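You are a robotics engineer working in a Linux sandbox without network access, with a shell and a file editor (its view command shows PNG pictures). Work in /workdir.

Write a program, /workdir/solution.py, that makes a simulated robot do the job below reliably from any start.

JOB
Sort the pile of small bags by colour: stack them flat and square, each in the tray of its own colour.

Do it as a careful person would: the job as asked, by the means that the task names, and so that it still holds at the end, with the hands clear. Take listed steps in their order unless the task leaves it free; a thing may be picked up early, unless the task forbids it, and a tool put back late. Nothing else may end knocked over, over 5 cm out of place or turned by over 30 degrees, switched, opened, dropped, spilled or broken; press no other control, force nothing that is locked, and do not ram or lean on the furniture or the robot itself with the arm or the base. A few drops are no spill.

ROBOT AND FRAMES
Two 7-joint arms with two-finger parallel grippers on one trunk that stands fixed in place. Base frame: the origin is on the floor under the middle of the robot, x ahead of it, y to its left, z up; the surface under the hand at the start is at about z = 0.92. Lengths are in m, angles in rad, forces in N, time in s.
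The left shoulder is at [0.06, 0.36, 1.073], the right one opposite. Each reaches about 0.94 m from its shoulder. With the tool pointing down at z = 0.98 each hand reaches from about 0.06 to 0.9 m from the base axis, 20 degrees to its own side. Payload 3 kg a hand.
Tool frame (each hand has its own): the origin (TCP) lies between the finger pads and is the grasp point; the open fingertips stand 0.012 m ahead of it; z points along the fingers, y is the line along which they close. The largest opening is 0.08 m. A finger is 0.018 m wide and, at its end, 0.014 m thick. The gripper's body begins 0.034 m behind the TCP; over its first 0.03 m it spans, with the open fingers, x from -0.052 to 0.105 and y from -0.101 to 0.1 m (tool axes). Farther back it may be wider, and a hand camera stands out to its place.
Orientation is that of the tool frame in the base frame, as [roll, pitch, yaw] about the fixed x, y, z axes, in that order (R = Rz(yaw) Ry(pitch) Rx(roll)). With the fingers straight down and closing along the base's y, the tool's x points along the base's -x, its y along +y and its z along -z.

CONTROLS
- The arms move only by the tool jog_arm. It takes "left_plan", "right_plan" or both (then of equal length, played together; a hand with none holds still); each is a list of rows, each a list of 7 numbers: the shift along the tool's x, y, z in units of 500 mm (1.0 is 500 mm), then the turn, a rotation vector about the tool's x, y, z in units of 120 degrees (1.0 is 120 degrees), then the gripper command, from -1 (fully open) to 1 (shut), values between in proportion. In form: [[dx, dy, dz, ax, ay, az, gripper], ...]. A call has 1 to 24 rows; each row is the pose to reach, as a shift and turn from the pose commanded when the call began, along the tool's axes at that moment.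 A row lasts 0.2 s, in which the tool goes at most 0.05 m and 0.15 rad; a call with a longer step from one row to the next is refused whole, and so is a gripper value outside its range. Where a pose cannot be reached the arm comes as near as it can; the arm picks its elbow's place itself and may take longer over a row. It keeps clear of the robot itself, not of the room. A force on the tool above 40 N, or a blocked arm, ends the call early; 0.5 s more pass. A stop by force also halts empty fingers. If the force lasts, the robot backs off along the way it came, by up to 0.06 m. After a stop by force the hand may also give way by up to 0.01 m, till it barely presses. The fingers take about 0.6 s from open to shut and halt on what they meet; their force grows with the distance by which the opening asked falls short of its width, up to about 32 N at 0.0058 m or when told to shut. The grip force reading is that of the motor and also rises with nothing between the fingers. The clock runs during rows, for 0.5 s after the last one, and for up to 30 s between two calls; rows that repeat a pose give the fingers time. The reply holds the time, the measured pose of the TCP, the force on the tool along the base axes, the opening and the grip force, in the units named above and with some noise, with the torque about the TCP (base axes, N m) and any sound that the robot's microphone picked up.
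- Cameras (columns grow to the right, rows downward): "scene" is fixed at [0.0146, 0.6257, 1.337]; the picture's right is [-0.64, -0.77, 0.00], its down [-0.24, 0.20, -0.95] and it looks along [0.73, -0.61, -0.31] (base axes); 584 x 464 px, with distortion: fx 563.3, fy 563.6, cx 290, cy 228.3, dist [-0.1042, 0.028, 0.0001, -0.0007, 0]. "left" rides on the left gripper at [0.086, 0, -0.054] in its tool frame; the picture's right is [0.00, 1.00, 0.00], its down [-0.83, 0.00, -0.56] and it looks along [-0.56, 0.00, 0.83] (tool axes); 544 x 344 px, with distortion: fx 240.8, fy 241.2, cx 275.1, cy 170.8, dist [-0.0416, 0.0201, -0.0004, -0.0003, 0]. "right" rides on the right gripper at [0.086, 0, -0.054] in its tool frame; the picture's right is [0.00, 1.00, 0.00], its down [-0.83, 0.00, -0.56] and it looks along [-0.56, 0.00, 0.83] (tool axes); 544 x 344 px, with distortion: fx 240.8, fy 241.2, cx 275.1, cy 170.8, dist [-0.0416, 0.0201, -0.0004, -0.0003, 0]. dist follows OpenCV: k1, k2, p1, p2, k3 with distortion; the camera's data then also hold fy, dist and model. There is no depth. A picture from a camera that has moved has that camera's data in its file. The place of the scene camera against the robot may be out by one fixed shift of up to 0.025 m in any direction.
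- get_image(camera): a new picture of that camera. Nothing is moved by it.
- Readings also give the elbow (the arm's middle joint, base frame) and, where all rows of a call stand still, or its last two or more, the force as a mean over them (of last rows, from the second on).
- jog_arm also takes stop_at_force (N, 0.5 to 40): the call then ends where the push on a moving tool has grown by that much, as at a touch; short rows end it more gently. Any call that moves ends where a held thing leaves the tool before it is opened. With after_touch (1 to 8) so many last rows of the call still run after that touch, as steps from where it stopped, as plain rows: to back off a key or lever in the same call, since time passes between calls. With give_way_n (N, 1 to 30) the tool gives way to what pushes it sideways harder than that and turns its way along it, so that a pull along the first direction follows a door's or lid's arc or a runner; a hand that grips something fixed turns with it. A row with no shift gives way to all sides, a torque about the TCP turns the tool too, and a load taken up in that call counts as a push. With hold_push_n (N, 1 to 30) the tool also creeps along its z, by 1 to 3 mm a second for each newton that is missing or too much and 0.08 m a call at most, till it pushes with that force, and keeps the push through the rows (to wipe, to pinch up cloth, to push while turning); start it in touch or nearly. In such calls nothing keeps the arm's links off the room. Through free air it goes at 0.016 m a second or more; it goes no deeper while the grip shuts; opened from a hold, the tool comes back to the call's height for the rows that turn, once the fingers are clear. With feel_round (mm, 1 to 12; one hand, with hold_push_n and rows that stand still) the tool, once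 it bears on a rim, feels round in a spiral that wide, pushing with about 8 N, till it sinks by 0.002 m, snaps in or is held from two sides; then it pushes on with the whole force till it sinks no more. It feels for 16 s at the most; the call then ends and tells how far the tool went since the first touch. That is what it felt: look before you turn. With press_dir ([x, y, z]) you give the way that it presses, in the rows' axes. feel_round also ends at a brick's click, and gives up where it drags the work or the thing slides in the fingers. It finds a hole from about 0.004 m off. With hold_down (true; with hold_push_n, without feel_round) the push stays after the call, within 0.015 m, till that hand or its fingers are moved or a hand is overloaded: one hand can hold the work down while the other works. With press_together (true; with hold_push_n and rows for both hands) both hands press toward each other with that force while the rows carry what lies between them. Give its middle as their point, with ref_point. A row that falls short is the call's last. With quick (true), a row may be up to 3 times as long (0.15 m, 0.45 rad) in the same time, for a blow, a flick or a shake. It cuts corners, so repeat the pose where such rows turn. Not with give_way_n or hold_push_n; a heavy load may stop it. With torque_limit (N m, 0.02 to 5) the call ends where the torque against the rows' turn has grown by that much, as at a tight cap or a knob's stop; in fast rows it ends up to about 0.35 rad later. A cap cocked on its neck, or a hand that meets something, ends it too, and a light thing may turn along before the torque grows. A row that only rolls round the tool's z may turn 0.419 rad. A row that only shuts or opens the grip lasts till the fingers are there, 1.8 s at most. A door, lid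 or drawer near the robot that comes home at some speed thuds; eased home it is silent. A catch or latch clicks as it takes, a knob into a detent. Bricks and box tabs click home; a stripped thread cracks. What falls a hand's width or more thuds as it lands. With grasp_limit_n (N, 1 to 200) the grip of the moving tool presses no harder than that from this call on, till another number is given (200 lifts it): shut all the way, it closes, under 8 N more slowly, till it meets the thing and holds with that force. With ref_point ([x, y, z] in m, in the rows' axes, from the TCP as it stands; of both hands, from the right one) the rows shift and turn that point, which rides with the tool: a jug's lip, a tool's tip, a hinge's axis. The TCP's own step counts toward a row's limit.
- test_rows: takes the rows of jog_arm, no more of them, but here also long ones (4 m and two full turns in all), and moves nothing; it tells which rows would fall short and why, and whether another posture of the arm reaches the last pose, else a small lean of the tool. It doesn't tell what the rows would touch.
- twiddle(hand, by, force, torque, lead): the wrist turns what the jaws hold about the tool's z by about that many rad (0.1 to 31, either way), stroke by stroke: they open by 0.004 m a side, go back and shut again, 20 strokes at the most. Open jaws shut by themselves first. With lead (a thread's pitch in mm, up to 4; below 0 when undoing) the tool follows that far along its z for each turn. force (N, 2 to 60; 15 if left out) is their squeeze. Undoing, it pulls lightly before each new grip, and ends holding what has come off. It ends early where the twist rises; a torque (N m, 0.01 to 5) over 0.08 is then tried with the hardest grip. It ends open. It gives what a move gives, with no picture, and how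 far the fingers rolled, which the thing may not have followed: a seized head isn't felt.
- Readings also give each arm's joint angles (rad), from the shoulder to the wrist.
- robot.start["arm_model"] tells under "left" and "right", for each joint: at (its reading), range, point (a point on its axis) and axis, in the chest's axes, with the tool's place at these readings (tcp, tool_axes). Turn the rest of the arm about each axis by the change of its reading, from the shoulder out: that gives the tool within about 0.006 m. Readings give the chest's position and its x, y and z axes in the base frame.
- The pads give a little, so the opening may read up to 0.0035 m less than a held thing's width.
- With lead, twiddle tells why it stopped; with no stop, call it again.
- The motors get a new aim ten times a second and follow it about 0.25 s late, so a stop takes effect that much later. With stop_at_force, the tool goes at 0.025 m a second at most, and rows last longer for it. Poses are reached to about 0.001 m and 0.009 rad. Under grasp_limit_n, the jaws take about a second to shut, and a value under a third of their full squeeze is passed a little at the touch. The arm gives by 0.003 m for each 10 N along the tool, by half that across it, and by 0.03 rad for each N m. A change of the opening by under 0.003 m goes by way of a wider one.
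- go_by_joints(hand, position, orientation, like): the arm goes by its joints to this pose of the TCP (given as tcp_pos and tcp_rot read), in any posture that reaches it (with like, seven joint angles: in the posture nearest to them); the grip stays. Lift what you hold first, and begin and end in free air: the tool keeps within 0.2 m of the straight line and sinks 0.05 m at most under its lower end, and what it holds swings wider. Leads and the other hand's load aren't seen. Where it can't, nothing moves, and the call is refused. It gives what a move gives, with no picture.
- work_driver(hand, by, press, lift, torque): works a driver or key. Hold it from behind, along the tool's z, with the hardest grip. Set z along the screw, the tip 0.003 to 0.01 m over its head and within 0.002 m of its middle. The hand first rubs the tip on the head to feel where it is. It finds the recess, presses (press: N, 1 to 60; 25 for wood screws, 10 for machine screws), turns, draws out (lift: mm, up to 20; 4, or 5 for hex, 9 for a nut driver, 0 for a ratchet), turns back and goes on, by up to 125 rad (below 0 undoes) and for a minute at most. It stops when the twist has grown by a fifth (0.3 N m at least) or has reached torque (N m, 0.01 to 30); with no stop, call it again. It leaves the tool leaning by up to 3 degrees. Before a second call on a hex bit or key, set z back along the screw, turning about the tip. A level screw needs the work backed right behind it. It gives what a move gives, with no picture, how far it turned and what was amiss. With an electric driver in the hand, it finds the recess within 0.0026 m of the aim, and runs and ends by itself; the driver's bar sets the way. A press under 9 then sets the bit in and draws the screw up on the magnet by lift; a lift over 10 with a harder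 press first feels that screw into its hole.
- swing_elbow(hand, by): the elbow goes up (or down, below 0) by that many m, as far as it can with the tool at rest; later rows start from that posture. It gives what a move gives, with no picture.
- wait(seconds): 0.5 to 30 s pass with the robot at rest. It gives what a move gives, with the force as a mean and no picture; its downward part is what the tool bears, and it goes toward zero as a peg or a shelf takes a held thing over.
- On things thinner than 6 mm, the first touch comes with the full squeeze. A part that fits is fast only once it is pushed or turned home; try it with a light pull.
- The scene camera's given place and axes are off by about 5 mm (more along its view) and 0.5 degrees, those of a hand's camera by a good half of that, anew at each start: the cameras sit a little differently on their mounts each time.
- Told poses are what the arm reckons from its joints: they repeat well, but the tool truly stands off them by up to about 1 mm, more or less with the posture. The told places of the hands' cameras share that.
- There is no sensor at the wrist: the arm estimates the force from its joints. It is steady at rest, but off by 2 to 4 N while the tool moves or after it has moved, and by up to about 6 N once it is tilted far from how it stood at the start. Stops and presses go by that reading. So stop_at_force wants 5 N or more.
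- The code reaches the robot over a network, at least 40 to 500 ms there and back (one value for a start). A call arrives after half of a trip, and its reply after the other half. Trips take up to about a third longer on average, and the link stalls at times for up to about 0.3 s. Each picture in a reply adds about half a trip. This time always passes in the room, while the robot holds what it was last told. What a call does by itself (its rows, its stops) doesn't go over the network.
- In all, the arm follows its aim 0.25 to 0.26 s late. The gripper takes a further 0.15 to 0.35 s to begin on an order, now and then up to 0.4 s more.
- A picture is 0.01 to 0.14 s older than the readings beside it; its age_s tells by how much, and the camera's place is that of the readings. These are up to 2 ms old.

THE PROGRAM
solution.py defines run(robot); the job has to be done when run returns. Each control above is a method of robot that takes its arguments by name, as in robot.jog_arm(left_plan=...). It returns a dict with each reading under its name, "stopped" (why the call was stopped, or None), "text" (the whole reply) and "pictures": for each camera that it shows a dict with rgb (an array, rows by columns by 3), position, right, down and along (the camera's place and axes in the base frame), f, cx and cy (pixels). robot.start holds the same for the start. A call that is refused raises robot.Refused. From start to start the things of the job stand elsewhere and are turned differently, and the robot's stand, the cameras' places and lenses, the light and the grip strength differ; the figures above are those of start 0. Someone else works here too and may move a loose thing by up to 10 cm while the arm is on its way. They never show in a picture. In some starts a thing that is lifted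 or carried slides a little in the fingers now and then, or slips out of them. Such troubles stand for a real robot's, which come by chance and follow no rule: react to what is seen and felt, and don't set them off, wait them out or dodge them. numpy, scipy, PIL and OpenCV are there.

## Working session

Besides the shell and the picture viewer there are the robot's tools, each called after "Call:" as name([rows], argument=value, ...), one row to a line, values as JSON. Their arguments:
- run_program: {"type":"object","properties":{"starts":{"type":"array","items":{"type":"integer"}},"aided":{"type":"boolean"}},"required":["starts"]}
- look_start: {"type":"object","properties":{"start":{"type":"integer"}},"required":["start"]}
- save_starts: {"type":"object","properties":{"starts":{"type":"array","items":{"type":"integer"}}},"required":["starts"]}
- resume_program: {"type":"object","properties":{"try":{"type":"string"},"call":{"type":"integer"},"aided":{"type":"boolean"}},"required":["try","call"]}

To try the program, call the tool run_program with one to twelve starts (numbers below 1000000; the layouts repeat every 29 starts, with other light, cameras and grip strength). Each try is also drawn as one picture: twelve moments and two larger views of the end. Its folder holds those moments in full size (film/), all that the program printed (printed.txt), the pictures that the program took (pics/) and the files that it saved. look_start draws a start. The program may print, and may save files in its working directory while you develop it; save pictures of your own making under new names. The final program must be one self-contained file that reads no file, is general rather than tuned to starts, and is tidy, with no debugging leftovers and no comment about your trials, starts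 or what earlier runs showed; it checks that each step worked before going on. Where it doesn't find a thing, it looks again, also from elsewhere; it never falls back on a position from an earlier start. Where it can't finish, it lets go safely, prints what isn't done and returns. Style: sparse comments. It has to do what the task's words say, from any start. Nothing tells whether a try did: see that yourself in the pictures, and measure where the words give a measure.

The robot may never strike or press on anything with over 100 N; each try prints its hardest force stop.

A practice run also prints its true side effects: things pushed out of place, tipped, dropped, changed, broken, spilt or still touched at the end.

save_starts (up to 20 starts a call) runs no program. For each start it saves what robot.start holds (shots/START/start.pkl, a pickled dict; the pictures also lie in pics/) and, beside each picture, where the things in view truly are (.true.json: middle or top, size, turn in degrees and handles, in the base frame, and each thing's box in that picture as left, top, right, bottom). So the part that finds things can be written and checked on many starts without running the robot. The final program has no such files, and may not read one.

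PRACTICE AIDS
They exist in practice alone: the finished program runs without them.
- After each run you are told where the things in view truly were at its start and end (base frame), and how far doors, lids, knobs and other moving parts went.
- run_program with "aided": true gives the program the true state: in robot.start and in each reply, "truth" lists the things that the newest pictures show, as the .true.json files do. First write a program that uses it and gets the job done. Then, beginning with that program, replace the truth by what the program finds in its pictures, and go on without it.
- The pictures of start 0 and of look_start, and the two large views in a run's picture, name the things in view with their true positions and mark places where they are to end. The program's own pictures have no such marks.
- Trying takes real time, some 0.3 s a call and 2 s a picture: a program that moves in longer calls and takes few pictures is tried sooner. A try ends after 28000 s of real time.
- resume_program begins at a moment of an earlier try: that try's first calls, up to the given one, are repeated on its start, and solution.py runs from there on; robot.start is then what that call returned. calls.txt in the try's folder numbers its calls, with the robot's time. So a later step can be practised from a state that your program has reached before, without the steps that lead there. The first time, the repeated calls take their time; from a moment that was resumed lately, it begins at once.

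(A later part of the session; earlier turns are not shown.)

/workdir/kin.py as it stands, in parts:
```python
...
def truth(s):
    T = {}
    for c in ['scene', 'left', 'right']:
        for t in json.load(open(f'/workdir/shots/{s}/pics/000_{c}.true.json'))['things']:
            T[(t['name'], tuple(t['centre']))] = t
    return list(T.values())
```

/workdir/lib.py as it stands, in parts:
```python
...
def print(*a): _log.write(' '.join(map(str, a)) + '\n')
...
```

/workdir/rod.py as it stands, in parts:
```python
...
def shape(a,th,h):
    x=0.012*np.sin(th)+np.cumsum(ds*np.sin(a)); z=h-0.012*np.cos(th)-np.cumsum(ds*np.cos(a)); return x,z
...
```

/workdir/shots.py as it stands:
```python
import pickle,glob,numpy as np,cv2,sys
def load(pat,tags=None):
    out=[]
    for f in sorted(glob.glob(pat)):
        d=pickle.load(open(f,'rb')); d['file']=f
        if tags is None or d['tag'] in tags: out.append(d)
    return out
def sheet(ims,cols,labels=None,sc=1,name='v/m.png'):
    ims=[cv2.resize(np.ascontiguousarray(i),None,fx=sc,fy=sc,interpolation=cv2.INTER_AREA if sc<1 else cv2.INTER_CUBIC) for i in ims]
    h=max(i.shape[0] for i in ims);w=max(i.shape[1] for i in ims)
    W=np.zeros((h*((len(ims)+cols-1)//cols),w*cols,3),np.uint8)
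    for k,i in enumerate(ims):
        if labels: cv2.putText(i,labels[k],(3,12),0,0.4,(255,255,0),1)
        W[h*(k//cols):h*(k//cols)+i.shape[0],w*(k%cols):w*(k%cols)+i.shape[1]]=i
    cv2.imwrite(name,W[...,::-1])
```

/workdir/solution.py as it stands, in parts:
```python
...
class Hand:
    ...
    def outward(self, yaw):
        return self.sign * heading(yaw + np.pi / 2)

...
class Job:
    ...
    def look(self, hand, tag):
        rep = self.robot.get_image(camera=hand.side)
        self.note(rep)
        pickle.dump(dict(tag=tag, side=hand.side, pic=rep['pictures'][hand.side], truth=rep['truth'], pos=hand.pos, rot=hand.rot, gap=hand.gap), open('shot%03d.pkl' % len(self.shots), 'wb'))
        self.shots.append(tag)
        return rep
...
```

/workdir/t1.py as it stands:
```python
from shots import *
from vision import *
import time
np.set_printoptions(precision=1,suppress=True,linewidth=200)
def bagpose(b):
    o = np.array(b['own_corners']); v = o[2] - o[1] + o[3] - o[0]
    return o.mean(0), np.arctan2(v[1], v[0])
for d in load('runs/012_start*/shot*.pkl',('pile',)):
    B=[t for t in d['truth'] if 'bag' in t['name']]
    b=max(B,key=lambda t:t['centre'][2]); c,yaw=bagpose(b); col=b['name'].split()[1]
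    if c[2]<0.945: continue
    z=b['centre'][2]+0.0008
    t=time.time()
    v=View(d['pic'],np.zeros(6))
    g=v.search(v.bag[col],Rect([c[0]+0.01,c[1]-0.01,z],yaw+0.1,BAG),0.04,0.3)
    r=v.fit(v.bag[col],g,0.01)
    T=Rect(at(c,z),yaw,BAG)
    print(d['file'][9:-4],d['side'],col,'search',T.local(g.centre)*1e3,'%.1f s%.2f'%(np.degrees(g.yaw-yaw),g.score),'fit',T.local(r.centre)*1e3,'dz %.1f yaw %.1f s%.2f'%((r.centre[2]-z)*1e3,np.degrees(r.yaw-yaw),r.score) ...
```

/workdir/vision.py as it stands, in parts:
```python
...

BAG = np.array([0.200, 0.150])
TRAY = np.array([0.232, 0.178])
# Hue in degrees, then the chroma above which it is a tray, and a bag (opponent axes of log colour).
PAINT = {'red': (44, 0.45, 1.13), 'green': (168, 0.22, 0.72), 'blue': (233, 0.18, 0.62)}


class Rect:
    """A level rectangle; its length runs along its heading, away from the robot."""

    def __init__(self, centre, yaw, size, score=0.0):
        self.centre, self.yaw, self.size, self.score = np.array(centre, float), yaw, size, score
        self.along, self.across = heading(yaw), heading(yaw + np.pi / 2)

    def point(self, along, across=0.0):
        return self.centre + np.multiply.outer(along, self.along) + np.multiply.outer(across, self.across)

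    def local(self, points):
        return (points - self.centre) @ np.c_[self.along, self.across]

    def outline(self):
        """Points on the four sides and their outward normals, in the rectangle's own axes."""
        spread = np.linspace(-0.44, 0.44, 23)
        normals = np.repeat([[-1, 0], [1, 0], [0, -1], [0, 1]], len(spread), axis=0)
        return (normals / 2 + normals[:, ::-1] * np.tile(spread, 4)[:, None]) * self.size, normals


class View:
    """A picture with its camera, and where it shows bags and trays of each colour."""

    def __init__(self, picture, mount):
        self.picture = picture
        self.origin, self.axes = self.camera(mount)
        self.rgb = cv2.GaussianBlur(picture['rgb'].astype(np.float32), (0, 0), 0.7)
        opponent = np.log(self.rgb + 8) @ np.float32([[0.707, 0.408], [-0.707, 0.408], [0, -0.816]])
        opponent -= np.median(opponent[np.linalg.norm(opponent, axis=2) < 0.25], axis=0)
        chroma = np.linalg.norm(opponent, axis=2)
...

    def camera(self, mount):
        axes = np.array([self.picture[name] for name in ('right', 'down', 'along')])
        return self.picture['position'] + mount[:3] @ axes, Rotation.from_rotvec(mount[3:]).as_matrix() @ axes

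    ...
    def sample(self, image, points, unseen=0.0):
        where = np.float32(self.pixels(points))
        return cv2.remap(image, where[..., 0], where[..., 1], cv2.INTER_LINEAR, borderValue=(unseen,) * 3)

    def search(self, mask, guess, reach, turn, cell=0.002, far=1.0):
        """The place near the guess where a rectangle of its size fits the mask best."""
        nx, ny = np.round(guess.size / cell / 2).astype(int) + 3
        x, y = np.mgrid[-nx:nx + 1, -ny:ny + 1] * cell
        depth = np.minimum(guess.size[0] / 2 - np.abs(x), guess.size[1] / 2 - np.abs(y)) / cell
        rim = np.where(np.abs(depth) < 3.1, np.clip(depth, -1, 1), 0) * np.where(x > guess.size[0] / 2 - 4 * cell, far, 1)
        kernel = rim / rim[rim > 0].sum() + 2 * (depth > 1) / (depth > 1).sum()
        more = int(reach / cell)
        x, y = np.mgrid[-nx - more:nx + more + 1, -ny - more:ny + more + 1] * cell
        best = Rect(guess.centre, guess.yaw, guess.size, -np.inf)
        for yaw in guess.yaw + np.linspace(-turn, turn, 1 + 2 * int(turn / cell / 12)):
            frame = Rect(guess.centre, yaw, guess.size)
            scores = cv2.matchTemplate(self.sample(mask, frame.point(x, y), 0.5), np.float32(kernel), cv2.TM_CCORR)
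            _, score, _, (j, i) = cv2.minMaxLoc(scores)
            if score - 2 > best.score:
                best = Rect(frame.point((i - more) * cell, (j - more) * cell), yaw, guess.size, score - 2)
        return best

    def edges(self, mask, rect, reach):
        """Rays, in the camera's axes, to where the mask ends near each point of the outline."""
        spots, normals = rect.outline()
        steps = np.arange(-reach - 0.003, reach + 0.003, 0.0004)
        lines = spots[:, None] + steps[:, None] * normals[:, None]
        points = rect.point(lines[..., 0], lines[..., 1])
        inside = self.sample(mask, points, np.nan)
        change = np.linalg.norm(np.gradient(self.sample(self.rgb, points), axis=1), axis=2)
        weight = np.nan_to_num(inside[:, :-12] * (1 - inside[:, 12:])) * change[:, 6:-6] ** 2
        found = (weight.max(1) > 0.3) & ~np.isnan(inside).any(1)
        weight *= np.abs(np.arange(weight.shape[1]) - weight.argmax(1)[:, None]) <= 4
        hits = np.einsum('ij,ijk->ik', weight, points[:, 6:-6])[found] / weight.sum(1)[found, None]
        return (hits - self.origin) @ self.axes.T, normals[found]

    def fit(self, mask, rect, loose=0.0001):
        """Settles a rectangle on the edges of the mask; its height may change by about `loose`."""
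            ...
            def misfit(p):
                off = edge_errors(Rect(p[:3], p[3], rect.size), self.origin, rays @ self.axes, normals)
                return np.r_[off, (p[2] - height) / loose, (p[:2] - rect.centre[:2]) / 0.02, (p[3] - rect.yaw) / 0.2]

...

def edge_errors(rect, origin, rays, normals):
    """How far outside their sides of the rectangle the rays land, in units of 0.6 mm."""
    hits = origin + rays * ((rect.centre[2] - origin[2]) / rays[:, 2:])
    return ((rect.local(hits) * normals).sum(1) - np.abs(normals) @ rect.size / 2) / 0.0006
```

```bash
cd /workdir && cat runs/012_start1/pics/004_right.json; df -h /workdir | tail -1
cat > motion.py <<'E'
import numpy as np
from scipy.spatial.transform import Rotation

UP = np.array([0.0, 0.0, 1.0])
OPEN, SHUT = 0.08, 0.0
TIP, FINGER_WIDTH = 0.012, 0.018


def heading(yaw):
    return np.array([np.cos(yaw), np.sin(yaw), 0.0])


def at(point, z):
    return np.array([point[0], point[1], z])


def to(pos=None, rot=None, gap=None, rows=1):
    """One leg of a way; what is left out stays as it is."""
    return pos, rot, gap, rows


class Hand:
    """One arm. It works with the fingers closing along a bag's length and the camera on its outer side."""

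    def __init__(self, side, start):
        self.side = side
        self.sign = 1 if side == 'left' else -1
        self.read(start)
        self.aim = (self.pos, self.rot, OPEN)
        self.shoulder = np.add(start['arm_model'][side]['point'][0], start['chest position'])
        self.mount = np.zeros(6)  # correction of the camera's place and axes
        self.touch = 0.002  # fingertip height over a bag at which it is just dragged along

    def read(self, reply):
        self.pos = np.array(reply[self.side + '_tcp_pos'])
        self.rot = Rotation.from_euler('xyz', reply[self.side + '_tcp_rot']).as_matrix()
        self.gap = reply[self.side + '_finger_gap']

    def frame(self, yaw, tilt=0, lean=0):
        """The fingers point `tilt` degrees ahead of straight down; the wrist leans `lean` degrees outward."""
        z = heading(yaw) * np.sin(np.radians(tilt)) - UP * np.cos(np.radians(tilt))
        x = self.sign * heading(yaw + np.pi / 2)
        return np.c_[x, np.cross(z, x), z] @ Rotation.from_euler('y', -lean, degrees=True).as_matrix()

    def slack(self, pos, rot):
        """How far the arm is from full stretch at this pose."""
        arm = pos - 0.207 * rot[:, 2] - self.shoulder
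        along = arm @ rot[:, 2]
        return 0.719 - np.hypot(along, np.linalg.norm(arm - along * rot[:, 2]) - 0.088)

    def within_reach(self, pos, rot):
        while self.slack(pos, rot) < 0.02:
            pos = pos + 0.01 * at(self.shoulder - pos, 0)
        return to(pos, rot)

    def poses(self, way, step):
        out = []
        p0, r0, g0 = self.aim
        for p, r, g, least in way:
            p, r, g = (p0 if p is None else p), (r0 if r is None else r), (g0 if g is None else g)
            turn = Rotation.from_matrix(r0.T @ r).as_rotvec()
            n = int(np.ceil(max(np.linalg.norm(p - p0) / step, np.linalg.norm(turn) / 0.14, least)))
            for t in np.arange(1, n + 1) / n:
                out.append((p0 + t * (p - p0), r0 @ Rotation.from_rotvec(t * turn).as_matrix(), g))
            p0, r0, g0 = p, r, g
        return out

    def row(self, pose):
        p0, r0, _ = self.aim
        shift = r0.T @ (pose[0] - p0) / 0.5
        turn = Rotation.from_matrix(r0.T @ pose[1]).as_rotvec() / np.radians(120)
        return [float(v) for v in (*shift, *turn, 1 - 2 * pose[2] / OPEN)]
E
python3 - <<'E'
s=open('/workdir/vision.py').read()
s=s.replace('''    def search(self''','''    def patches(self, z, masked=()):
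        """The patches of bag colour on the plane at height z, largest first, as (colour, rectangle)."""
        cell = 0.003
        x, y = np.mgrid[0.2:1.0:cell, -0.6:0.6:cell]
        points = np.dstack([x, y, np.full_like(x, z)])
        free = np.ones(x.shape, bool)
        for rect in masked:
            landed = self.origin + (points - self.origin) * (rect.centre[2] - self.origin[2]) / (z - self.origin[2])
            free &= (np.abs(rect.local(landed)) > rect.size / 2).any(-1)
        found = []
        for colour, mask in self.bag.items():
            top = cv2.morphologyEx(np.uint8(free & (self.sample(mask, points) > 0.5)), cv2.MORPH_OPEN, np.ones((7, 7)))
            count, labels = cv2.connectedComponents(top)
            for label in range(1, count):
                cells = points[labels == label]
                middle, size, angle = cv2.minAreaRect(np.float32(cells[:, :2] * 1000))
                yaw = np.radians((angle + 90 * (size[0] < size[1]) + 90) % 180 - 90)
                rect = Rect(at(np.array(middle) / 1000, z), yaw, np.sort(size)[::-1] / 1000 + cell, len(cells) * cell ** 2 / BAG.prod())
                found.append((colour, rect))
        return sorted(found, key=lambda patch: -patch[1].score)

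    def search(self''')
s=s.replace('''def edge_errors(''','''def find_mount(views, colour, bag):
    """The camera correction with which several views of one bag agree."""
    mount = np.zeros(6)
    doubt = np.repeat([0.003, 0.005], 3)
    for loose in (0.02, 0.003):
        for view in views:
            view.origin, view.axes = view.camera(mount)
        guesses = [view.search(view.bag[colour], bag, 0.02, 0.1) for view in views]
        edges = [view.edges(view.bag[colour], view.fit(view.bag[colour], guess, loose), 0.003) for view, guess in zip(views, guesses)]

        def misfit(p):
            rect, cameras = Rect(p[6:9], p[9], BAG), [view.camera(p[:6]) for view in views]
            off = [edge_errors(rect, origin, rays @ axes, normals) for (origin, axes), (rays, normals) in zip(cameras, edges)]
            return np.concatenate([*off, 3 * p[:6] / doubt])

        start = least_squares(misfit, [*mount, *bag.centre, bag.yaw], loss='soft_l1', x_scale=0.001).x
        best = least_squares(misfit, start, loss='cauchy', x_scale=0.001)
        mount, bag = best.x[:6], Rect(best.x[6:9], best.x[9], BAG, np.mean(np.abs(best.fun[:-6]) < 2))
    return mount, bag


def edge_errors(''')
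open('/workdir/vision.py','w').write(s)
E
cat > main.py <<'E'
import numpy as np
from motion import *
from vision import *

TABLE = 0.92
RIM, FLOOR, THICK = 0.016, 0.004, 0.002
OVERHANG = 0.021
JAWS = 0.05
# Laying a hanging bag down: the hand's distance from the bag's far end, its height and its tilt.
LAY_ARC = [(0.056, 0.215, 52), (0.054, 0.184, 52), (0.070, 0.178, 50), (0.090, 0.170, 48),
           (0.114, 0.155, 45), (0.138, 0.130, 42), (0.157, 0.100, 36), (0.171, 0.072, 30)]


class Trouble(Exception):
    pass


class Sorter:
    def __init__(self, robot):
        self.robot = robot
        self.hands = [Hand(side, robot.start) for side in ('left', 'right')]
        self.out = set(self.hands)
        self.trays = {}
        self.stacked = dict.fromkeys(PAINT, 0)
        self.pile = None
        self.table = TABLE

    # Moving and looking

    def play(self, ways, step=0.048):
        plans = {hand: hand.poses(way, step) for hand, way in ways.items()}
        length = max(map(len, plans.values()))
        plans = {hand: plan + plan[-1:] * (length - len(plan)) for hand, plan in plans.items()}
        for first in range(0, length, 24):
            part = {hand: plan[first:first + 24] for hand, plan in plans.items()}
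            reply = self.robot.jog_arm(**{hand.side + '_plan': [hand.row(pose) for pose in poses] for hand, poses in part.items()})
            for hand in self.hands:
                hand.read(reply)
            short = reply['stopped'] or any(np.linalg.norm(hand.pos - poses[-1][0]) > 0.008 for hand, poses in part.items())
            dbg.moved(reply, part, short)  #D
            for hand, poses in part.items():
                hand.aim = (hand.pos, hand.rot, hand.aim[2]) if short else poses[-1]
            if short:
                raise Trouble('an arm was stopped on its way')

    def way_home(self, hand):
        pos = hand.aim[0]
        return [to(np.array([0.44, pos[1], max(pos[2], 1.2)]), gap=OPEN), to(np.array([0.42, hand.sign * 0.45, 1.25]))]

    def move(self, hand, *way, step=0.048):
        """Moves one hand; the other one makes room first."""
        ways = {other: self.way_home(other) for other in self.out - {hand}}
        ways[hand] = [to(rows=5)] * len(ways) + list(way)
        self.out = {hand}
        self.play(ways, step)

    def look(self, hand):
        return View(self.robot.get_image(camera=hand.side)['pictures'][hand.side], hand.mount)

    # Finding the things

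    def survey(self):
        """Finds the trays and the pile from high up."""
        for x, y in ((0.42, 0.25), (0.48, 0.18), (0.36, 0.33)):
            self.play({hand: [to(np.array([x, hand.pos[1], 1.27])), to(np.array([x, hand.sign * y, 1.27]), hand.frame(hand.sign * np.pi / 2))]
                       for hand in self.hands})
            views = [self.look(hand) for hand in self.hands]
            anywhere = Rect([0.7, 0, TABLE + RIM], 0, TRAY)
            for colour in PAINT:
                found = [self.find_tray(view, colour, view.search(view.tray(colour), anywhere, 0.45, 0.6, cell=0.005)) for view in views]
                tray = max(found, key=lambda rect: rect.score)
                dbg.tray('survey', colour, tray)  #D
                if tray.score > 0.4:
                    self.trays[colour] = tray
            piles = [self.find_pile(view) for view in views]
            colour, bag = max(filter(None, piles), key=lambda pile: pile[1].score, default=(None, None))
            if len(self.trays) == len(PAINT) and bag and bag.score > 0.5:
                dbg.bag('survey', colour, bag)  #D
                self.pile = bag
                return colour
        raise Trouble('the pile and the three trays were not all found')

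    def find_tray(self, view, colour, guess, reach=0.02):
        return view.fit(view.paint[colour], view.search(view.tray(colour), guess, reach, 0.05 + 2 * reach))

    def find_pile(self, view):
        """The colour and place of the largest bag outside the trays, at whatever height."""
        for colour, patch in view.patches(TABLE + 0.04, self.trays.values())[:1]:
            centre = view.origin + (patch.centre - view.origin) / np.sqrt(patch.score)
            if patch.score > 0.6 and centre[2] > TABLE - 0.02:
                return colour, view.fit(view.bag[colour], view.search(view.bag[colour], Rect(centre, patch.yaw, BAG), 0.03, 0.2), 0.02)

    def lean(self, hand):
        """The least outward lean with which the hand reaches over the pile."""
        for lean in range(0, 30, 5):
            pos, rot = self.over_pile(hand, lean)[:2]
            if min(hand.slack(pos, rot), hand.slack(self.pile.point(0.012) + 0.03 * UP, rot)) > 0.02:
                return lean
        raise Trouble('the pile is out of reach')

    def over_pile(self, hand, lean):
        pos = self.pile.point(-0.04, hand.sign * (0.025 + 0.002 * lean)) + 0.14 * UP
        return to(pos, hand.frame(self.pile.yaw, 0, lean), OPEN)

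    def calibrate(self, hand, colour):
        """Corrects the hand's camera by three views of the top bag, which also gives the pile's height."""
        pile = self.pile
        for _ in range(3):
            views = []
            for leg in (hand.within_reach(pile.centre + [-0.055, 0, 0.16], hand.frame(hand.sign * np.pi / 2)),
                        self.over_pile(hand, self.lean(hand)),
                        hand.within_reach(pile.point(-0.14, hand.sign * 0.02) + 0.1 * UP, hand.frame(pile.yaw, 35))):
                self.move(hand, leg)
                views.append(self.look(hand))
            mount, bag = find_mount(views, colour, pile)
            dbg.bag('calibrate %s %s' % (hand.side, np.round(mount * 1e3, 1)), colour, bag)  #D
            if bag.score > 0.7:
                hand.mount, self.pile = mount, bag
                return
            colour, pile = self.find_pile(views[1]) or (colour, pile)
            self.pile = pile
        raise Trouble('the top bag could not be measured')

    def top_bag(self, hand):
        """Looks at the pile. Gives the view, and the top bag's colour and place if one is left."""
        for _ in range(3):
            self.move(hand, self.over_pile(hand, self.lean(hand)))
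            view = self.look(hand)
            patches = [patch for patch in view.patches(self.pile.centre[2], self.trays.values())
                       if patch[1].score > 0.25 and np.linalg.norm(patch[1].centre - self.pile.centre) < 0.16]
            if not patches:
                return view, None, None
            colour, patch = patches[0]
            bag = view.fit(view.bag[colour], view.search(view.bag[colour], Rect(patch.centre, patch.yaw, BAG), 0.04, 0.25, far=0.3))
            dbg.bag('top', colour, bag, view.fit(view.bag[colour], bag, 0.01))  #D
            if np.linalg.norm(bag.centre - self.pile.centre) < 0.04 and bag.score > 0.5:
                return view, colour, bag
            self.pile = bag
        raise Trouble('the top bag of the pile could not be made out')

    def hand_for(self, colour):
        tray = self.trays[colour]
        return max(self.hands, key=lambda hand: hand.slack(at(tray.point(0.045), self.table + 0.22), hand.frame(tray.yaw, 52)))

    def inspect(self, hand, colour, *first):
        """Looks into a tray from close by and notes where it stands."""
        for reach in (0.02, 0.12, 0.12):
            tray = self.trays[colour]
            self.move(hand, *first, to(tray.point(-0.08) + 0.16 * UP, hand.frame(tray.yaw, 20, -8), OPEN))
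            first, view = (), self.look(hand)
            found = self.find_tray(view, colour, tray, reach)
            dbg.tray('inspect', colour, found, view.fit(view.paint[colour], found, 0.01))  #D
            if found.score > 0.25:
                self.trays[colour] = found
            if found.score > 0.6:
                return view
        raise Trouble(f'the {colour} tray could not be made out')

    # Taking a bag

    def stroke(self, hand, bag, length, height):
        """Draws the open fingertips over the pile toward the robot."""
        lean = self.lean(hand)
        tips = TIP * np.cos(np.radians(lean)) + FINGER_WIDTH / 2 * np.sin(np.radians(lean))
        start = bag.point(0.012 + (self.pile.centre - bag.centre) @ bag.along) + (tips + height) * UP
        end = start - length * bag.along
        self.move(hand, to(start + 0.02 * UP, hand.frame(bag.yaw, 0, lean)), to(start + 0.003 * UP), to(start, rows=2),
                  to(end, rows=4), to(end + 0.015 * UP), self.over_pile(hand, lean))

    def slide_out(self, hand, before, colour, bag):
        """Slides the top bag toward the robot till its edge stands clear of the others."""
        rest = before.pile_front(bag)
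        for _ in range(12):
            length = np.clip(OVERHANG + 0.006 - bag.local(rest)[0] - BAG[0] / 2, 0.014, 0.028)
            self.stroke(hand, bag, length, hand.touch)
            view = self.look(hand)
            guess = Rect(bag.point(-length / 2), bag.yaw, BAG)
            moved = view.fit(view.bag[colour], view.search(view.bag[colour], guess, 0.024, 0.15, far=0))
            share = -bag.local(moved.centre)[0] / length
            follower = view.follower(before, moved)
            dbg.slide(hand, colour, moved, length, share, follower, rest)  #D
            if moved.score < 0.4:
                return None
            if follower is not None:
                rest = min(rest, follower, key=lambda point: point @ bag.along)
                hand.touch += 0.0006
            elif share < 0.85:
                hand.touch -= 0.001 if share < 0.2 else 0.0003
            else:
                hand.touch += 0.0002
            bag = moved
            if bag.local(rest)[0] + BAG[0] / 2 > OVERHANG:
                return bag
        raise Trouble('the top bag would not slide off the others')

    def grip(self, hand, bag):
        """Slips the lower finger under the overhanging edge, raises it and shuts. True if it holds one bag."""
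        edge = bag.point(-BAG[0] / 2, -hand.sign * 0.008) - 0.003 * UP

        def lip(ahead, up, tilt, rows=1):
            rot = hand.frame(bag.yaw, tilt)
            pad = edge + ahead * bag.along + up * UP
            return to(pad + (0.015 - TIP) * rot[:, 2] + JAWS / 2 * hand.sign * rot[:, 1], rot, JAWS, rows)

        self.move(hand, lip(-0.025, 0.03, 30), lip(-0.012, 0, 30, 2), lip(0.003, 0, 30, 2), lip(0.008, 0.022, 45, 3), to(), to(gap=SHUT), to())
        dbg.log('   gap', hand.gap)  #D
        if 0.001 < hand.gap < 0.0024:
            return True
        self.move(hand, to(gap=JAWS), to(rows=2), lip(-0.012, 0.005, 30, 3), lip(-0.03, 0.005, 30), lip(-0.03, 0.05, 30))
        return False

    # Putting it down

    def carry(self, hand, colour, bag):
        tray = self.trays[colour]
        inward = -hand.sign * 0.008
        self.move(hand, to(bag.point(-0.04, inward) + 0.12 * UP, hand.frame(bag.yaw, 48)), to(bag.point(0, inward) + 0.2 * UP, hand.frame(bag.yaw, 50)),
                  to(tray.point(-0.12, inward) + 0.24 * UP, hand.frame(tray.yaw, 50)))
        view = self.look(hand)
        dbg.tray('hover gap %.4f' % hand.gap, colour, self.find_tray(view, colour, tray))  #D
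        if hand.gap < 0.001:
            raise Trouble('a bag slipped out')
        end = at(tray.point(BAG[0] / 2, inward), self.table + FLOOR + THICK * self.stacked[colour])
        arc = [to(end - back * tray.along + up * UP, hand.frame(tray.yaw, tilt), rows=rows) for (back, up, tilt), rows in zip(LAY_ARC, [1, 2, 1, 1, 1, 1, 1, 1])]
        self.move(hand, arc[0], to(rows=2), *arc[1:], step=0.04)
        dbg.log('   gap', hand.gap)  #D
        view = self.inspect(hand, colour, to(gap=0.07), to(hand.aim[0] - 0.03 * tray.along + 0.015 * UP, rows=2))
        self.stacked[colour] += 1
        tray = self.trays[colour]
        stack = view.fit(view.bag[colour], view.search(view.bag[colour], Rect(at(tray.centre, end[2] + THICK), tray.yaw, BAG), 0.03, 0.2))
        dbg.stack(colour, tray, stack)  #D

    def sort(self):
        colour = self.survey()
        for hand in self.hands:
            self.calibrate(hand, colour)
            for own in PAINT:
                if self.hand_for(own) is hand:
                    self.inspect(hand, own)
        failures = 0
        while failures < 8:
            view, colour, bag = self.top_bag(hand)
            if colour is None:
                return
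            if self.hand_for(colour) is not hand:
                hand = self.hand_for(colour)
                continue
            dbg.log('==', colour, hand.side, 't', dbg.time)  #D
            bag = self.slide_out(hand, view, colour, bag)
            if bag is None or not self.grip(hand, bag):
                failures += 1
                continue
            self.pile.centre[2] -= THICK
            self.carry(hand, colour, bag)
        raise Trouble('too many tries failed')

    def withdraw(self):
        for hand in self.out:
            self.play({hand: [to(gap=OPEN), to(hand.aim[0] + 0.03 * UP)] + self.way_home(hand)})


def run(robot):
    robot = dbg.wrap(robot)  #D
    sorter = Sorter(robot)
    try:
        sorter.sort()
    except Trouble as trouble:
        print('Not done:', trouble)
        dbg.log('TROUBLE', trouble)  #D
    sorter.withdraw()
    dbg.log('end', dbg.time)  #D
E
python3 - <<'E'
s=open('/workdir/vision.py').read()
s=s.replace('''    def camera(self''','''    def tray(self, colour):
        return self.paint[colour] - self.bag[colour] / 2

    def camera(self''')
s=s.replace('''

def find_mount(''','''
    def pile_front(self, bag):
        """The point of the pile nearest to the robot, on the middle of the top bag's width."""
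        x, y = np.mgrid[-0.15:-0.09:0.001, -0.025:0.026:0.005]
        covered = self.sample(self.bags, bag.point(x, y)).max(1) > 0.5
        return bag.point(x[covered.argmax(), 0] if covered.any() else -BAG[0] / 2)

    def follower(self, before, bag):
        """The foremost point of a lower bag that has come along with the top one since the earlier view."""
        x, y = np.mgrid[-0.13:-0.06:0.001, -0.11:0.11:0.001]
        points = bag.point(x, y)
        old = cv2.dilate(before.sample(before.bags, points, 1.0), np.ones((11, 11))) > 0.5
        own = (x > -BAG[0] / 2 - 0.004) & (np.abs(y) < BAG[1] / 2 + 0.003)
        new = cv2.morphologyEx(np.uint8((self.sample(self.bags, points) > 0.5) & ~old & ~own), cv2.MORPH_OPEN, np.ones((3, 3))) > 0
        return bag.point(x[new].min()) if new.sum() > 25 else None


def find_mount(''')
open('/workdir/vision.py','w').write(s)
E
cat > dbg.py <<'E'
import json, time as _time
class Dbg:
    def __init__(s): s.f = None; s.time = 0; s.calls = 1; s.truth = []; s.seen = {}
    def log(s, *a):
        if s.f is None: s.f = open('log.txt', 'w', buffering=1)
        s.f.write(' '.join(map(str, a)) + '\n')
    def wrap(s, robot):
        s.tf = open('truth.jsonl', 'w', buffering=1); s.robot = robot
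        class Proxy:
            start = robot.start; Refused = robot.Refused
            def __getattr__(p, name):
                def call(**kw):
                    r = getattr(robot, name)(**kw); s.calls += 1; s.time = r.get('time', s.time)
                    if name == 'get_image':
                        s.note(r.get('truth', []))
                        s.tf.write(json.dumps(dict(n=s.calls, cam=kw['camera'], t=s.time, truth=r.get('truth', []))) + '\n')
                    return r
                return call
        s.note(robot.start.get('truth', []))
        return Proxy()
    def note(s, truth):
        s.truth = list({(t['name'], tuple(t['centre'])): t for t in s.truth * (s.time - getattr(s, 'tt', -9) < 0.6) + truth}.values()); s.tt = s.time
        for t in truth:
            if 'bag' not in t['name']:
                old = s.seen.get(t['name'])
                if old is not None and np.linalg.norm(np.subtract(old, t['centre'])) > 0.0025: s.log('!! MOVED', t['name'], old, t['centre'], s.time)
                s.seen[t['name']] = t['centre']
    def moved(s, reply, part, short):
        first = reply['text'].split('time:')[0].strip()
        extra = [l for l in reply['text'].splitlines() if 'heard' in l]
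        if first or extra: s.log('!! TEXT', s.calls, first[:300], extra)
        for h, p in part.items():
            off = (h.pos - p[-1][0]) * 1e3
            s.tf.write(json.dumps(dict(n=s.calls, side=h.side, off=off.round(2).tolist(), aim=p[-1][0].round(3).tolist(), q=reply[h.side + '_joint angles'], F=reply[h.side + '_contact_force'])) + '\n')
            if np.abs(off).max() > 2.5: s.log('!! OFF', s.calls, h.side, off.round(1), reply[h.side + '_joint angles'])
    def bags(s, near=None, r=0.1):
        out = []
        for t in s.truth:
            if 'bag' in t['name']:
                o = np.array(t['own_corners']); v = o[2] - o[1] + o[3] - o[0]
                b = Rect(at(o.mean(0), t['centre'][2] + 0.0008), np.arctan2(v[1], v[0]), BAG); b.t = t; b.colour = t['name'].split()[1]
                if near is None or np.hypot(*(b.centre - near)[:2]) < r: out.append(b)
        return sorted(out, key=lambda b: -b.centre[2])
    def err(s, T, r):
        d = T.local(r.centre) * 1e3
        return '[%.1f %.1f %.1f] %.1f' % (*d, (r.centre[2] - T.centre[2]) * 1e3, (np.degrees(r.yaw - T.yaw) + 90) % 180 - 90)
    def pos(s, r): return '(%.3f %.3f %.4f) %.1f' % (*r.centre, np.degrees(r.yaw))
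    def bag(s, tag, colour, r, free=None):
        B = s.bags(r.centre); s.last = B
        s.log('  ', s.calls, tag, colour, 's%.2f' % r.score, 'err ' + s.err(B[0], r) + (' WRONG' if B[0].colour != colour else '') if B else s.pos(r), 'free dz %.1f' % ((free.centre[2] - r.centre[2]) * 1e3) if free else '')
    def truetray(s, colour):
        for t in s.truth:
            if t['name'] == colour + ' tray': return Rect(at(t['centre'], 0.936), np.radians((t['yaw'] + 180) % 180 - 90), TRAY)
    def tray(s, tag, colour, r, free=None):
        T = s.truetray(colour)
        s.log('  ', s.calls, tag, colour, 's%.2f' % r.score, 'err ' + s.err(T, r) if T else s.pos(r), 'free dz %.1f' % ((free.centre[2] - r.centre[2]) * 1e3) if free else '')
    def slide(s, hand, colour, r, length, share, follower, rest):
        B = s.bags(r.centre); sh = []
        if B and s.last:
            for b in B[:5]:
                o = min(s.last, key=lambda q: abs(q.centre[2] - b.centre[2]) + (q.colour != b.colour)); sh.append(round(o.local(b.centre)[0] * 1e3))
        over = min([B[0].local(b.point(-0.1))[0] + 0.1 for b in B[1:]], default=1) if B else 0
        s.log('  ', s.calls, 'slide touch %.1f len %.0f share %.2f s%.2f' % (hand.touch * 1e3, length * 1e3, share, r.score), 'follower', None if follower is None else round((r.local(follower)[0] + 0.1) * 1e3),
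              'over %.0f' % ((r.local(rest)[0] + 0.1) * 1e3), ('true %.0f' % (over * 1e3), sh, s.err(B[0], r), 'droop %.0f' % ((r.centre[2] - np.mean(B[0].t['own_corners'][:2], 0)[2] - 0.001) * 1e3)) if B else '')
    def stack(s, colour, tray, stack):
        T = s.truetray(colour); B = s.bags(tray.centre)
        s.log('  ', s.calls, 'stack s%.2f' % stack.score, s.err(tray, stack), 'TRUE', ' | '.join('%s %s top %.3f' % (b.colour[0], s.err(T, b), b.t['top_z']) for b in B) if T else '')
dbg = Dbg()
E
cat > build.py <<'E'
import re,sys
final = 'final' in sys.argv
head='''"""Sorts a pile of flat bags by colour into three trays.

The top bag is slid out over the pile's edge with a light touch, gripped by that edge, so that
it gets no crease, and rolled down into its tray from the far end.
"""
import cv2
import numpy as np
from scipy.optimize import least_squares
from scipy.spatial.transform import Rotation

'''
parts=[]
for f in ['motion.py','vision.py']+([] if final else ['dbg.py'])+['main.py']+[a for a in sys.argv[1:] if a.endswith('.py')]:
    L=[l for l in open(f).read().splitlines() if not re.match(r'(import (cv2|numpy)|from (scipy|motion|vision))',l) and not (final and l.endswith('#D'))]
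    parts.append('\n'.join(L).strip('\n'))
open('solution.py','w').write(head+'\n\n\n'.join(parts)+'\n')
E
python3 build.py && python3 -c "import solution" && cat > t2.py <<'E'
import pickle,numpy as np,solution as S,time
from kin import truth
for s in (0,1,4,6,10,14,18):
    st=pickle.load(open(f'shots/{s}/start.pkl','rb'))
    class R: start=st
    J=S.Sorter(R); S.dbg.truth=truth(s); S.dbg.log=print
    t=time.time()
    views=[S.View(st['pictures'][k],np.zeros(6)) for k in ('left','right')]
    anywhere = S.Rect([0.7, 0, 0.936], 0, S.TRAY)
    for colour in S.PAINT:
        found = [J.find_tray(view, colour, view.search(view.tray(colour), anywhere, 0.45, 0.6, cell=0.005)) for view in views]
        tray=max(found,key=lambda r:r.score); S.dbg.tray('survey',colour,tray); J.trays[colour]=tray
    for v in views:
        p=J.find_pile(v)
        if p: S.dbg.bag('pile',*p)
    print(s,time.time()-t)
E
python3 t2.py
```

```text
{"position": [0.5408, -0.1865, 1.1647], "right": [-0.9474, 0.3201, 0.0048], "down": [0.2673, 0.7828, 0.562], "along": [0.1762, 0.5336, -0.8271], "f": 240.8, "cx": 275.1, "cy": 170.8, "fy": 241.2, "dist": [-0.0416, 0.0201, -0.0004, -0.0003, 0], "model": "radial", "age_s": 0.05}/dev/vda        252G  1.6G   80G   2% /
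   1 survey red s0.76 err [-5.1 -2.1 4.2] -0.2 
   1 survey green s0.50 err [3.5 -12.4 0.0] 0.2 
   1 survey blue s0.75 err [-4.1 -5.6 2.0] 0.1 
   1 pile red s0.93 err [2.6 -4.2 -0.6] 0.5 
0 0.7526557445526123
   1 survey red s0.73 err [-17.2 -1.7 2.5] 0.5 
   1 survey green s0.59 err [-14.0 -1.9 0.0] 0.0 
   1 survey blue s0.45 err [-4.0 3.6 3.2] -0.0 
   1 pile red s0.75 err [-0.5 -0.4 -2.1] -0.1 
   1 pile red s0.96 err [-1.7 -2.9 2.3] 0.2 
1 0.7466588020324707
   1 survey red s0.75 err [-1.8 3.3 -2.1] -0.1 
   1 survey green s0.74 err [-12.4 -4.7 5.4] 0.2 
   1 survey blue s0.48 err [-9.3 -2.6 0.0] -0.2 
   1 pile red s0.95 err [0.1 -4.3 0.9] 0.0 
4 0.6972527503967285
   1 survey red s0.75 err [-5.9 -2.7 0.7] -0.1 
   1 survey green s0.48 err [0.1 -13.0 0.1] -0.0 
   1 survey blue s0.64 err [-5.9 -4.4 0.0] 0.1 
   1 pile red s0.92 err [1.3 -4.2 -2.6] 0.1 
6 0.6937994956970215
   1 survey red s0.68 err [-16.1 -1.3 3.4] -0.0 
   1 survey green s0.46 err [-12.4 -5.4 0.0] -0.2 
   1 survey blue s0.53 err [-16.7 1.8 0.0] -0.4 
   1 pile red s0.90 err [0.5 -2.7 -6.3] -0.0 
   1 pile red s0.98 err [-0.5 -1.3 0.6] -0.1 
10 0.7039167881011963
   1 survey red s0.75 err [-1.5 -2.9 -0.0] -0.1 
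   1 survey green s0.73 err [-12.7 -22.3 8.7] -0.3 
   1 survey blue s0.72 err [-11.5 -10.2 4.8] -0.4 
   1 pile red s0.91 err [2.2 -5.6 0.3] 0.4 
14 0.6820199489593506
   1 survey red s0.74 err [-12.0 1.4 -3.7] 0.4 
   1 survey green s0.66 err [-16.3 2.5 6.5] 0.1 
   1 survey blue s0.50 err [-16.0 -3.7 0.0] -0.4 
   1 pile red s0.78 err [-2.8 3.4 -1.2] 0.1 
   1 pile red s0.85 err [1.5 2.2 -7.2] 0.3 
18 0.7274694442749023
```

```bash
cd /workdir && python3 - <<'E'
s=open('vision.py').read()
s=s.replace('''BAG = np.array([0.200, 0.150])
TRAY = np.array([0.232, 0.178])''','''BAG = np.array([0.200, 0.150, 0.002])
TRAY = np.array([0.232, 0.178, 0.016])''')
s=s.replace('''    """A level rectangle; its length runs along its heading, away from the robot."""

    def __init__(self, centre, yaw, size, score=0.0):
        self.centre, self.yaw, self.size, self.score = np.array(centre, float), yaw, size, score
''','''    """The top of a level slab; its length runs along its heading, away from the robot."""

    def __init__(self, centre, yaw, shape, score=0.0):
        self.centre, self.yaw, self.shape, self.score = np.array(centre, float), yaw, shape, score
        self.size = np.array(shape[:2])
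''')
s=s.replace('''        return (normals / 2 + normals[:, ::-1] * np.tile(spread, 4)[:, None]) * self.size, normals
''','''        return (normals / 2 + normals[:, ::-1] * np.tile(spread, 4)[:, None]) * self.size, normals

    def levels(self, eye, normals):
        """The height of the silhouette on each side: a side that faces the eye shows down to its foot."""
        return self.centre[2] - 0.75 * self.shape[2] * (normals @ self.local(eye) > np.abs(normals) @ self.size / 2)

    def errors(self, eye, rays, normals):
        """How far outside their sides the rays land, in units of 0.6 mm, with outliers damped."""
        hits = eye + rays * ((self.levels(eye, normals) - eye[2]) / rays[:, 2])[:, None]
        off = ((self.local(hits) * normals).sum(1) - np.abs(normals) @ self.size / 2) / 0.0006
        return np.sign(off) * np.sqrt(np.log1p(off ** 2))
''')
s=s[:s.index('def edge_errors(')].rstrip()+'\n'
s=s.replace('guess.yaw, guess.size','guess.yaw, guess.shape').replace('yaw, guess.size)','yaw, guess.shape)').replace('yaw, guess.size, score','yaw, guess.shape, score')
s=s.replace('''        points = rect.point(lines[..., 0], lines[..., 1])
''','''        points = rect.point(lines[..., 0], lines[..., 1])
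        points[..., 2] = rect.levels(self.origin, normals)[:, None]
''')
s=s.replace("edge_errors(Rect(p[:3], p[3], rect.size), self.origin, rays @ self.axes, normals)","Rect(p[:3], p[3], rect.shape).errors(self.origin, rays @ self.axes, normals)")
s=s.replace("loss='cauchy', x_scale=0.001)\n            rect = Rect(best.x[:3], best.x[3], rect.size, np.sum(np.abs(best.fun[:-4]) < 2)","x_scale=0.001)\n            rect = Rect(best.x[:3], best.x[3], rect.shape, np.sum(np.abs(best.fun[:-4]) < INLIER)")
s=s.replace("edge_errors(rect, origin, rays @ axes, normals)","rect.errors(origin, rays @ axes, normals)")
s=s.replace('''        start = least_squares(misfit, [*mount, *bag.centre, bag.yaw], loss='soft_l1', x_scale=0.001).x
        best = least_squares(misfit, start, loss='cauchy', x_scale=0.001)
''','''        best = least_squares(misfit, [*mount, *bag.centre, bag.yaw], x_scale=0.001)
''').replace("np.abs(best.fun[:-6]) < 2","np.abs(best.fun[:-6]) < INLIER")
s=s.replace("PAINT = {","PAINT = {").replace("\n\n\nclass Rect","\nINLIER = 1.3\n\n\nclass Rect",1)
s=s.replace("len(cells) * cell ** 2 / BAG.prod()","len(cells) * cell ** 2 / BAG[:2].prod()").replace("np.sort(size)[::-1] / 1000 + cell,","[max(size) / 1000, min(size) / 1000, 0],")
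open('vision.py','w').write(s)
s=open('main.py').read()
s=s.replace("(0.02, 0.12, 0.12)","(0.03, 0.12, 0.12)")
open('main.py','w').write(s)
E
python3 build.py && python3 t2.py && python3 t1.py | cut -c1-130
```

```text
   1 survey red s0.98 err [2.9 -2.5 0.2] -0.1 
   1 survey green s0.64 err [3.1 -4.2 0.0] 0.4 
   1 survey blue s0.60 err [3.2 -3.3 0.0] 0.2 
   1 pile red s0.95 err [2.7 -4.6 -0.9] 0.5 
0 0.775733470916748
   1 survey red s0.39 err [-15.4 -1.6 0.1] 0.3 
   1 survey green s0.38 err [-15.0 -2.1 0.0] -0.2 
   1 survey blue s0.50 err [5.8 -2.0 0.0] -0.7 
   1 pile red s0.77 err [1.2 -1.9 -3.6] -0.2 
   1 pile red s0.92 err [-1.2 -1.5 1.7] 0.2 
1 0.8265986442565918
   1 survey red s0.72 err [-5.0 3.4 -0.2] -0.2 
   1 survey green s0.50 err [-1.4 0.3 -0.0] -0.2 
   1 survey blue s0.59 err [-4.2 3.2 -0.1] 1.0 
   1 pile red s0.95 err [0.4 -4.8 0.4] -0.0 
4 0.7824010848999023
   1 survey red s1.00 err [0.9 -2.6 0.1] -0.1 
   1 survey green s0.62 err [1.0 -3.9 0.0] 0.0 
   1 survey blue s0.63 err [-0.0 -3.9 -0.1] 0.1 
   1 pile red s0.92 err [1.4 -5.4 -3.2] 0.0 
6 0.7743115425109863
   1 survey red s0.51 err [-9.5 4.0 -0.0] -0.3 
   1 survey green s0.45 err [-11.4 -4.4 -0.0] -0.0 
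   1 survey blue s0.70 err [-3.9 -1.2 0.0] -0.4 
   1 pile red s0.90 err [1.1 -3.1 -7.0] -0.0 
   1 pile red s0.92 err [-0.3 -0.4 -0.0] -0.1 
10 0.8051314353942871
   1 survey red s1.00 err [-1.9 -2.9 0.0] -0.2 
   1 survey green s0.67 err [0.2 -6.0 0.1] 0.5 
   1 survey blue s0.75 err [-0.8 -4.7 -0.0] -0.3 
   1 pile red s0.93 err [2.3 -5.6 0.1] 0.4 
14 0.7805910110473633
   1 survey red s0.78 err [-6.9 1.4 -0.2] 0.8 
   1 survey green s0.83 err [-3.2 3.0 -0.1] 0.1 
   1 survey blue s0.39 err [-8.8 -0.9 -0.0] -0.0 
   1 pile red s0.78 err [-2.7 3.3 -1.5] 0.1 
   1 pile red s0.86 err [2.2 4.7 -9.3] 0.2 
18 0.7726073265075684
start1/shot000 right red search [ 0.7 -0.3] 0.0 s0.95 fit [ 1.6 -1.4] dz 1.9 yaw -0.1 s0.99 t0.08
start1/shot005 left green search [ 0.6 -0.4] 0.0 s0.65 fit [-0.7 -2.6] dz -3.3 yaw -0.2 s0.95 t0.07
start1/shot011 right blue search [ 2.5 -2.6] 0.0 s0.89 fit [ 2.8 -2.1] dz 1.3 yaw -0.3 s0.89 t0.07
start1/shot016 right green search [ 1.5 -2.2] 0.0 s0.89 fit [ 1.7 -1.6] dz 0.6 yaw 0.1 s1.00 t0.07
start1/shot021 right red search [ 0.1 -1.2] 0.0 s0.77 fit [ 0.8 -1.9] dz 2.7 yaw 0.0 s0.84 t0.07
start14/shot000 left red search [-5.8 -1.4] 1.4 s0.85 fit [-6.7 -2.1] dz -0.1 yaw 0.4 s1.00 t0.07
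start14/shot005 left green search [-5.8 -1.1] 0.0 s0.81 fit [-6.7 -2.4] dz -0.7 yaw 0.2 s0.96 t0.07
start14/shot010 left red search [-6.4 -0.3] 1.4 s0.84 fit [-6.5 -2. ] dz 0.3 yaw 0.3 s0.91 t0.07
start14/shot016 left green search [-7.1 -1.2] 1.4 s0.52 fit [-7.2 -3.6] dz -3.1 yaw 0.3 s0.88 t0.07
start25/shot000 right red search [ 1.4 -1.7] 0.0 s0.91 fit [ 0.8 -1.2] dz 1.0 yaw -0.3 s0.99 t0.07
start25/shot005 left blue search [ 0.6 -1.9] 0.0 s0.79 fit [-0.8  1.4] dz 1.9 yaw -0.3 s0.82 t0.08
start27/shot000 right red search [ 4.  -2.1] 0.0 s0.80 fit [ 3.3 -0.5] dz -1.3 yaw -0.3 s0.99 t0.07
start27/shot005 left green search [ 2.  -0.2] 0.0 s0.89 fit [1.6 1.7] dz 1.8 yaw 0.0 s0.96 t0.07
start27/shot010 left blue search [1.9 1.5] 0.0 s0.90 fit [1.6 2. ] dz 1.8 yaw 0.1 s1.00 t0.07
start27/shot015 right red search [ 3.8 -1. ] 0.0 s0.84 fit [ 3.5 -0.6] dz -1.3 yaw -0.2 s1.00 t0.07
start27/shot020 left green search [1.5 1.7] 0.0 s0.84 fit [2.  1.8] dz 0.5 yaw -0.2 s1.00 t0.07
start27/shot025 right red search [ 3.8 -1.1] 0.0 s0.71 fit [ 3.3 -0.1] dz -2.4 yaw -0.2 s0.98 t0.07
start27/shot030 right blue search [ 4.  -2.2] 0.0 s0.68 fit [ 3.9 -0.8] dz -1.6 yaw 0.1 s0.68 t0.08
```

```bash
cd /workdir && sed -i 's/if tray.score > 0.4:/if tray.score > 0.3:/' main.py && python3 build.py
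```

```text
(no output)
```

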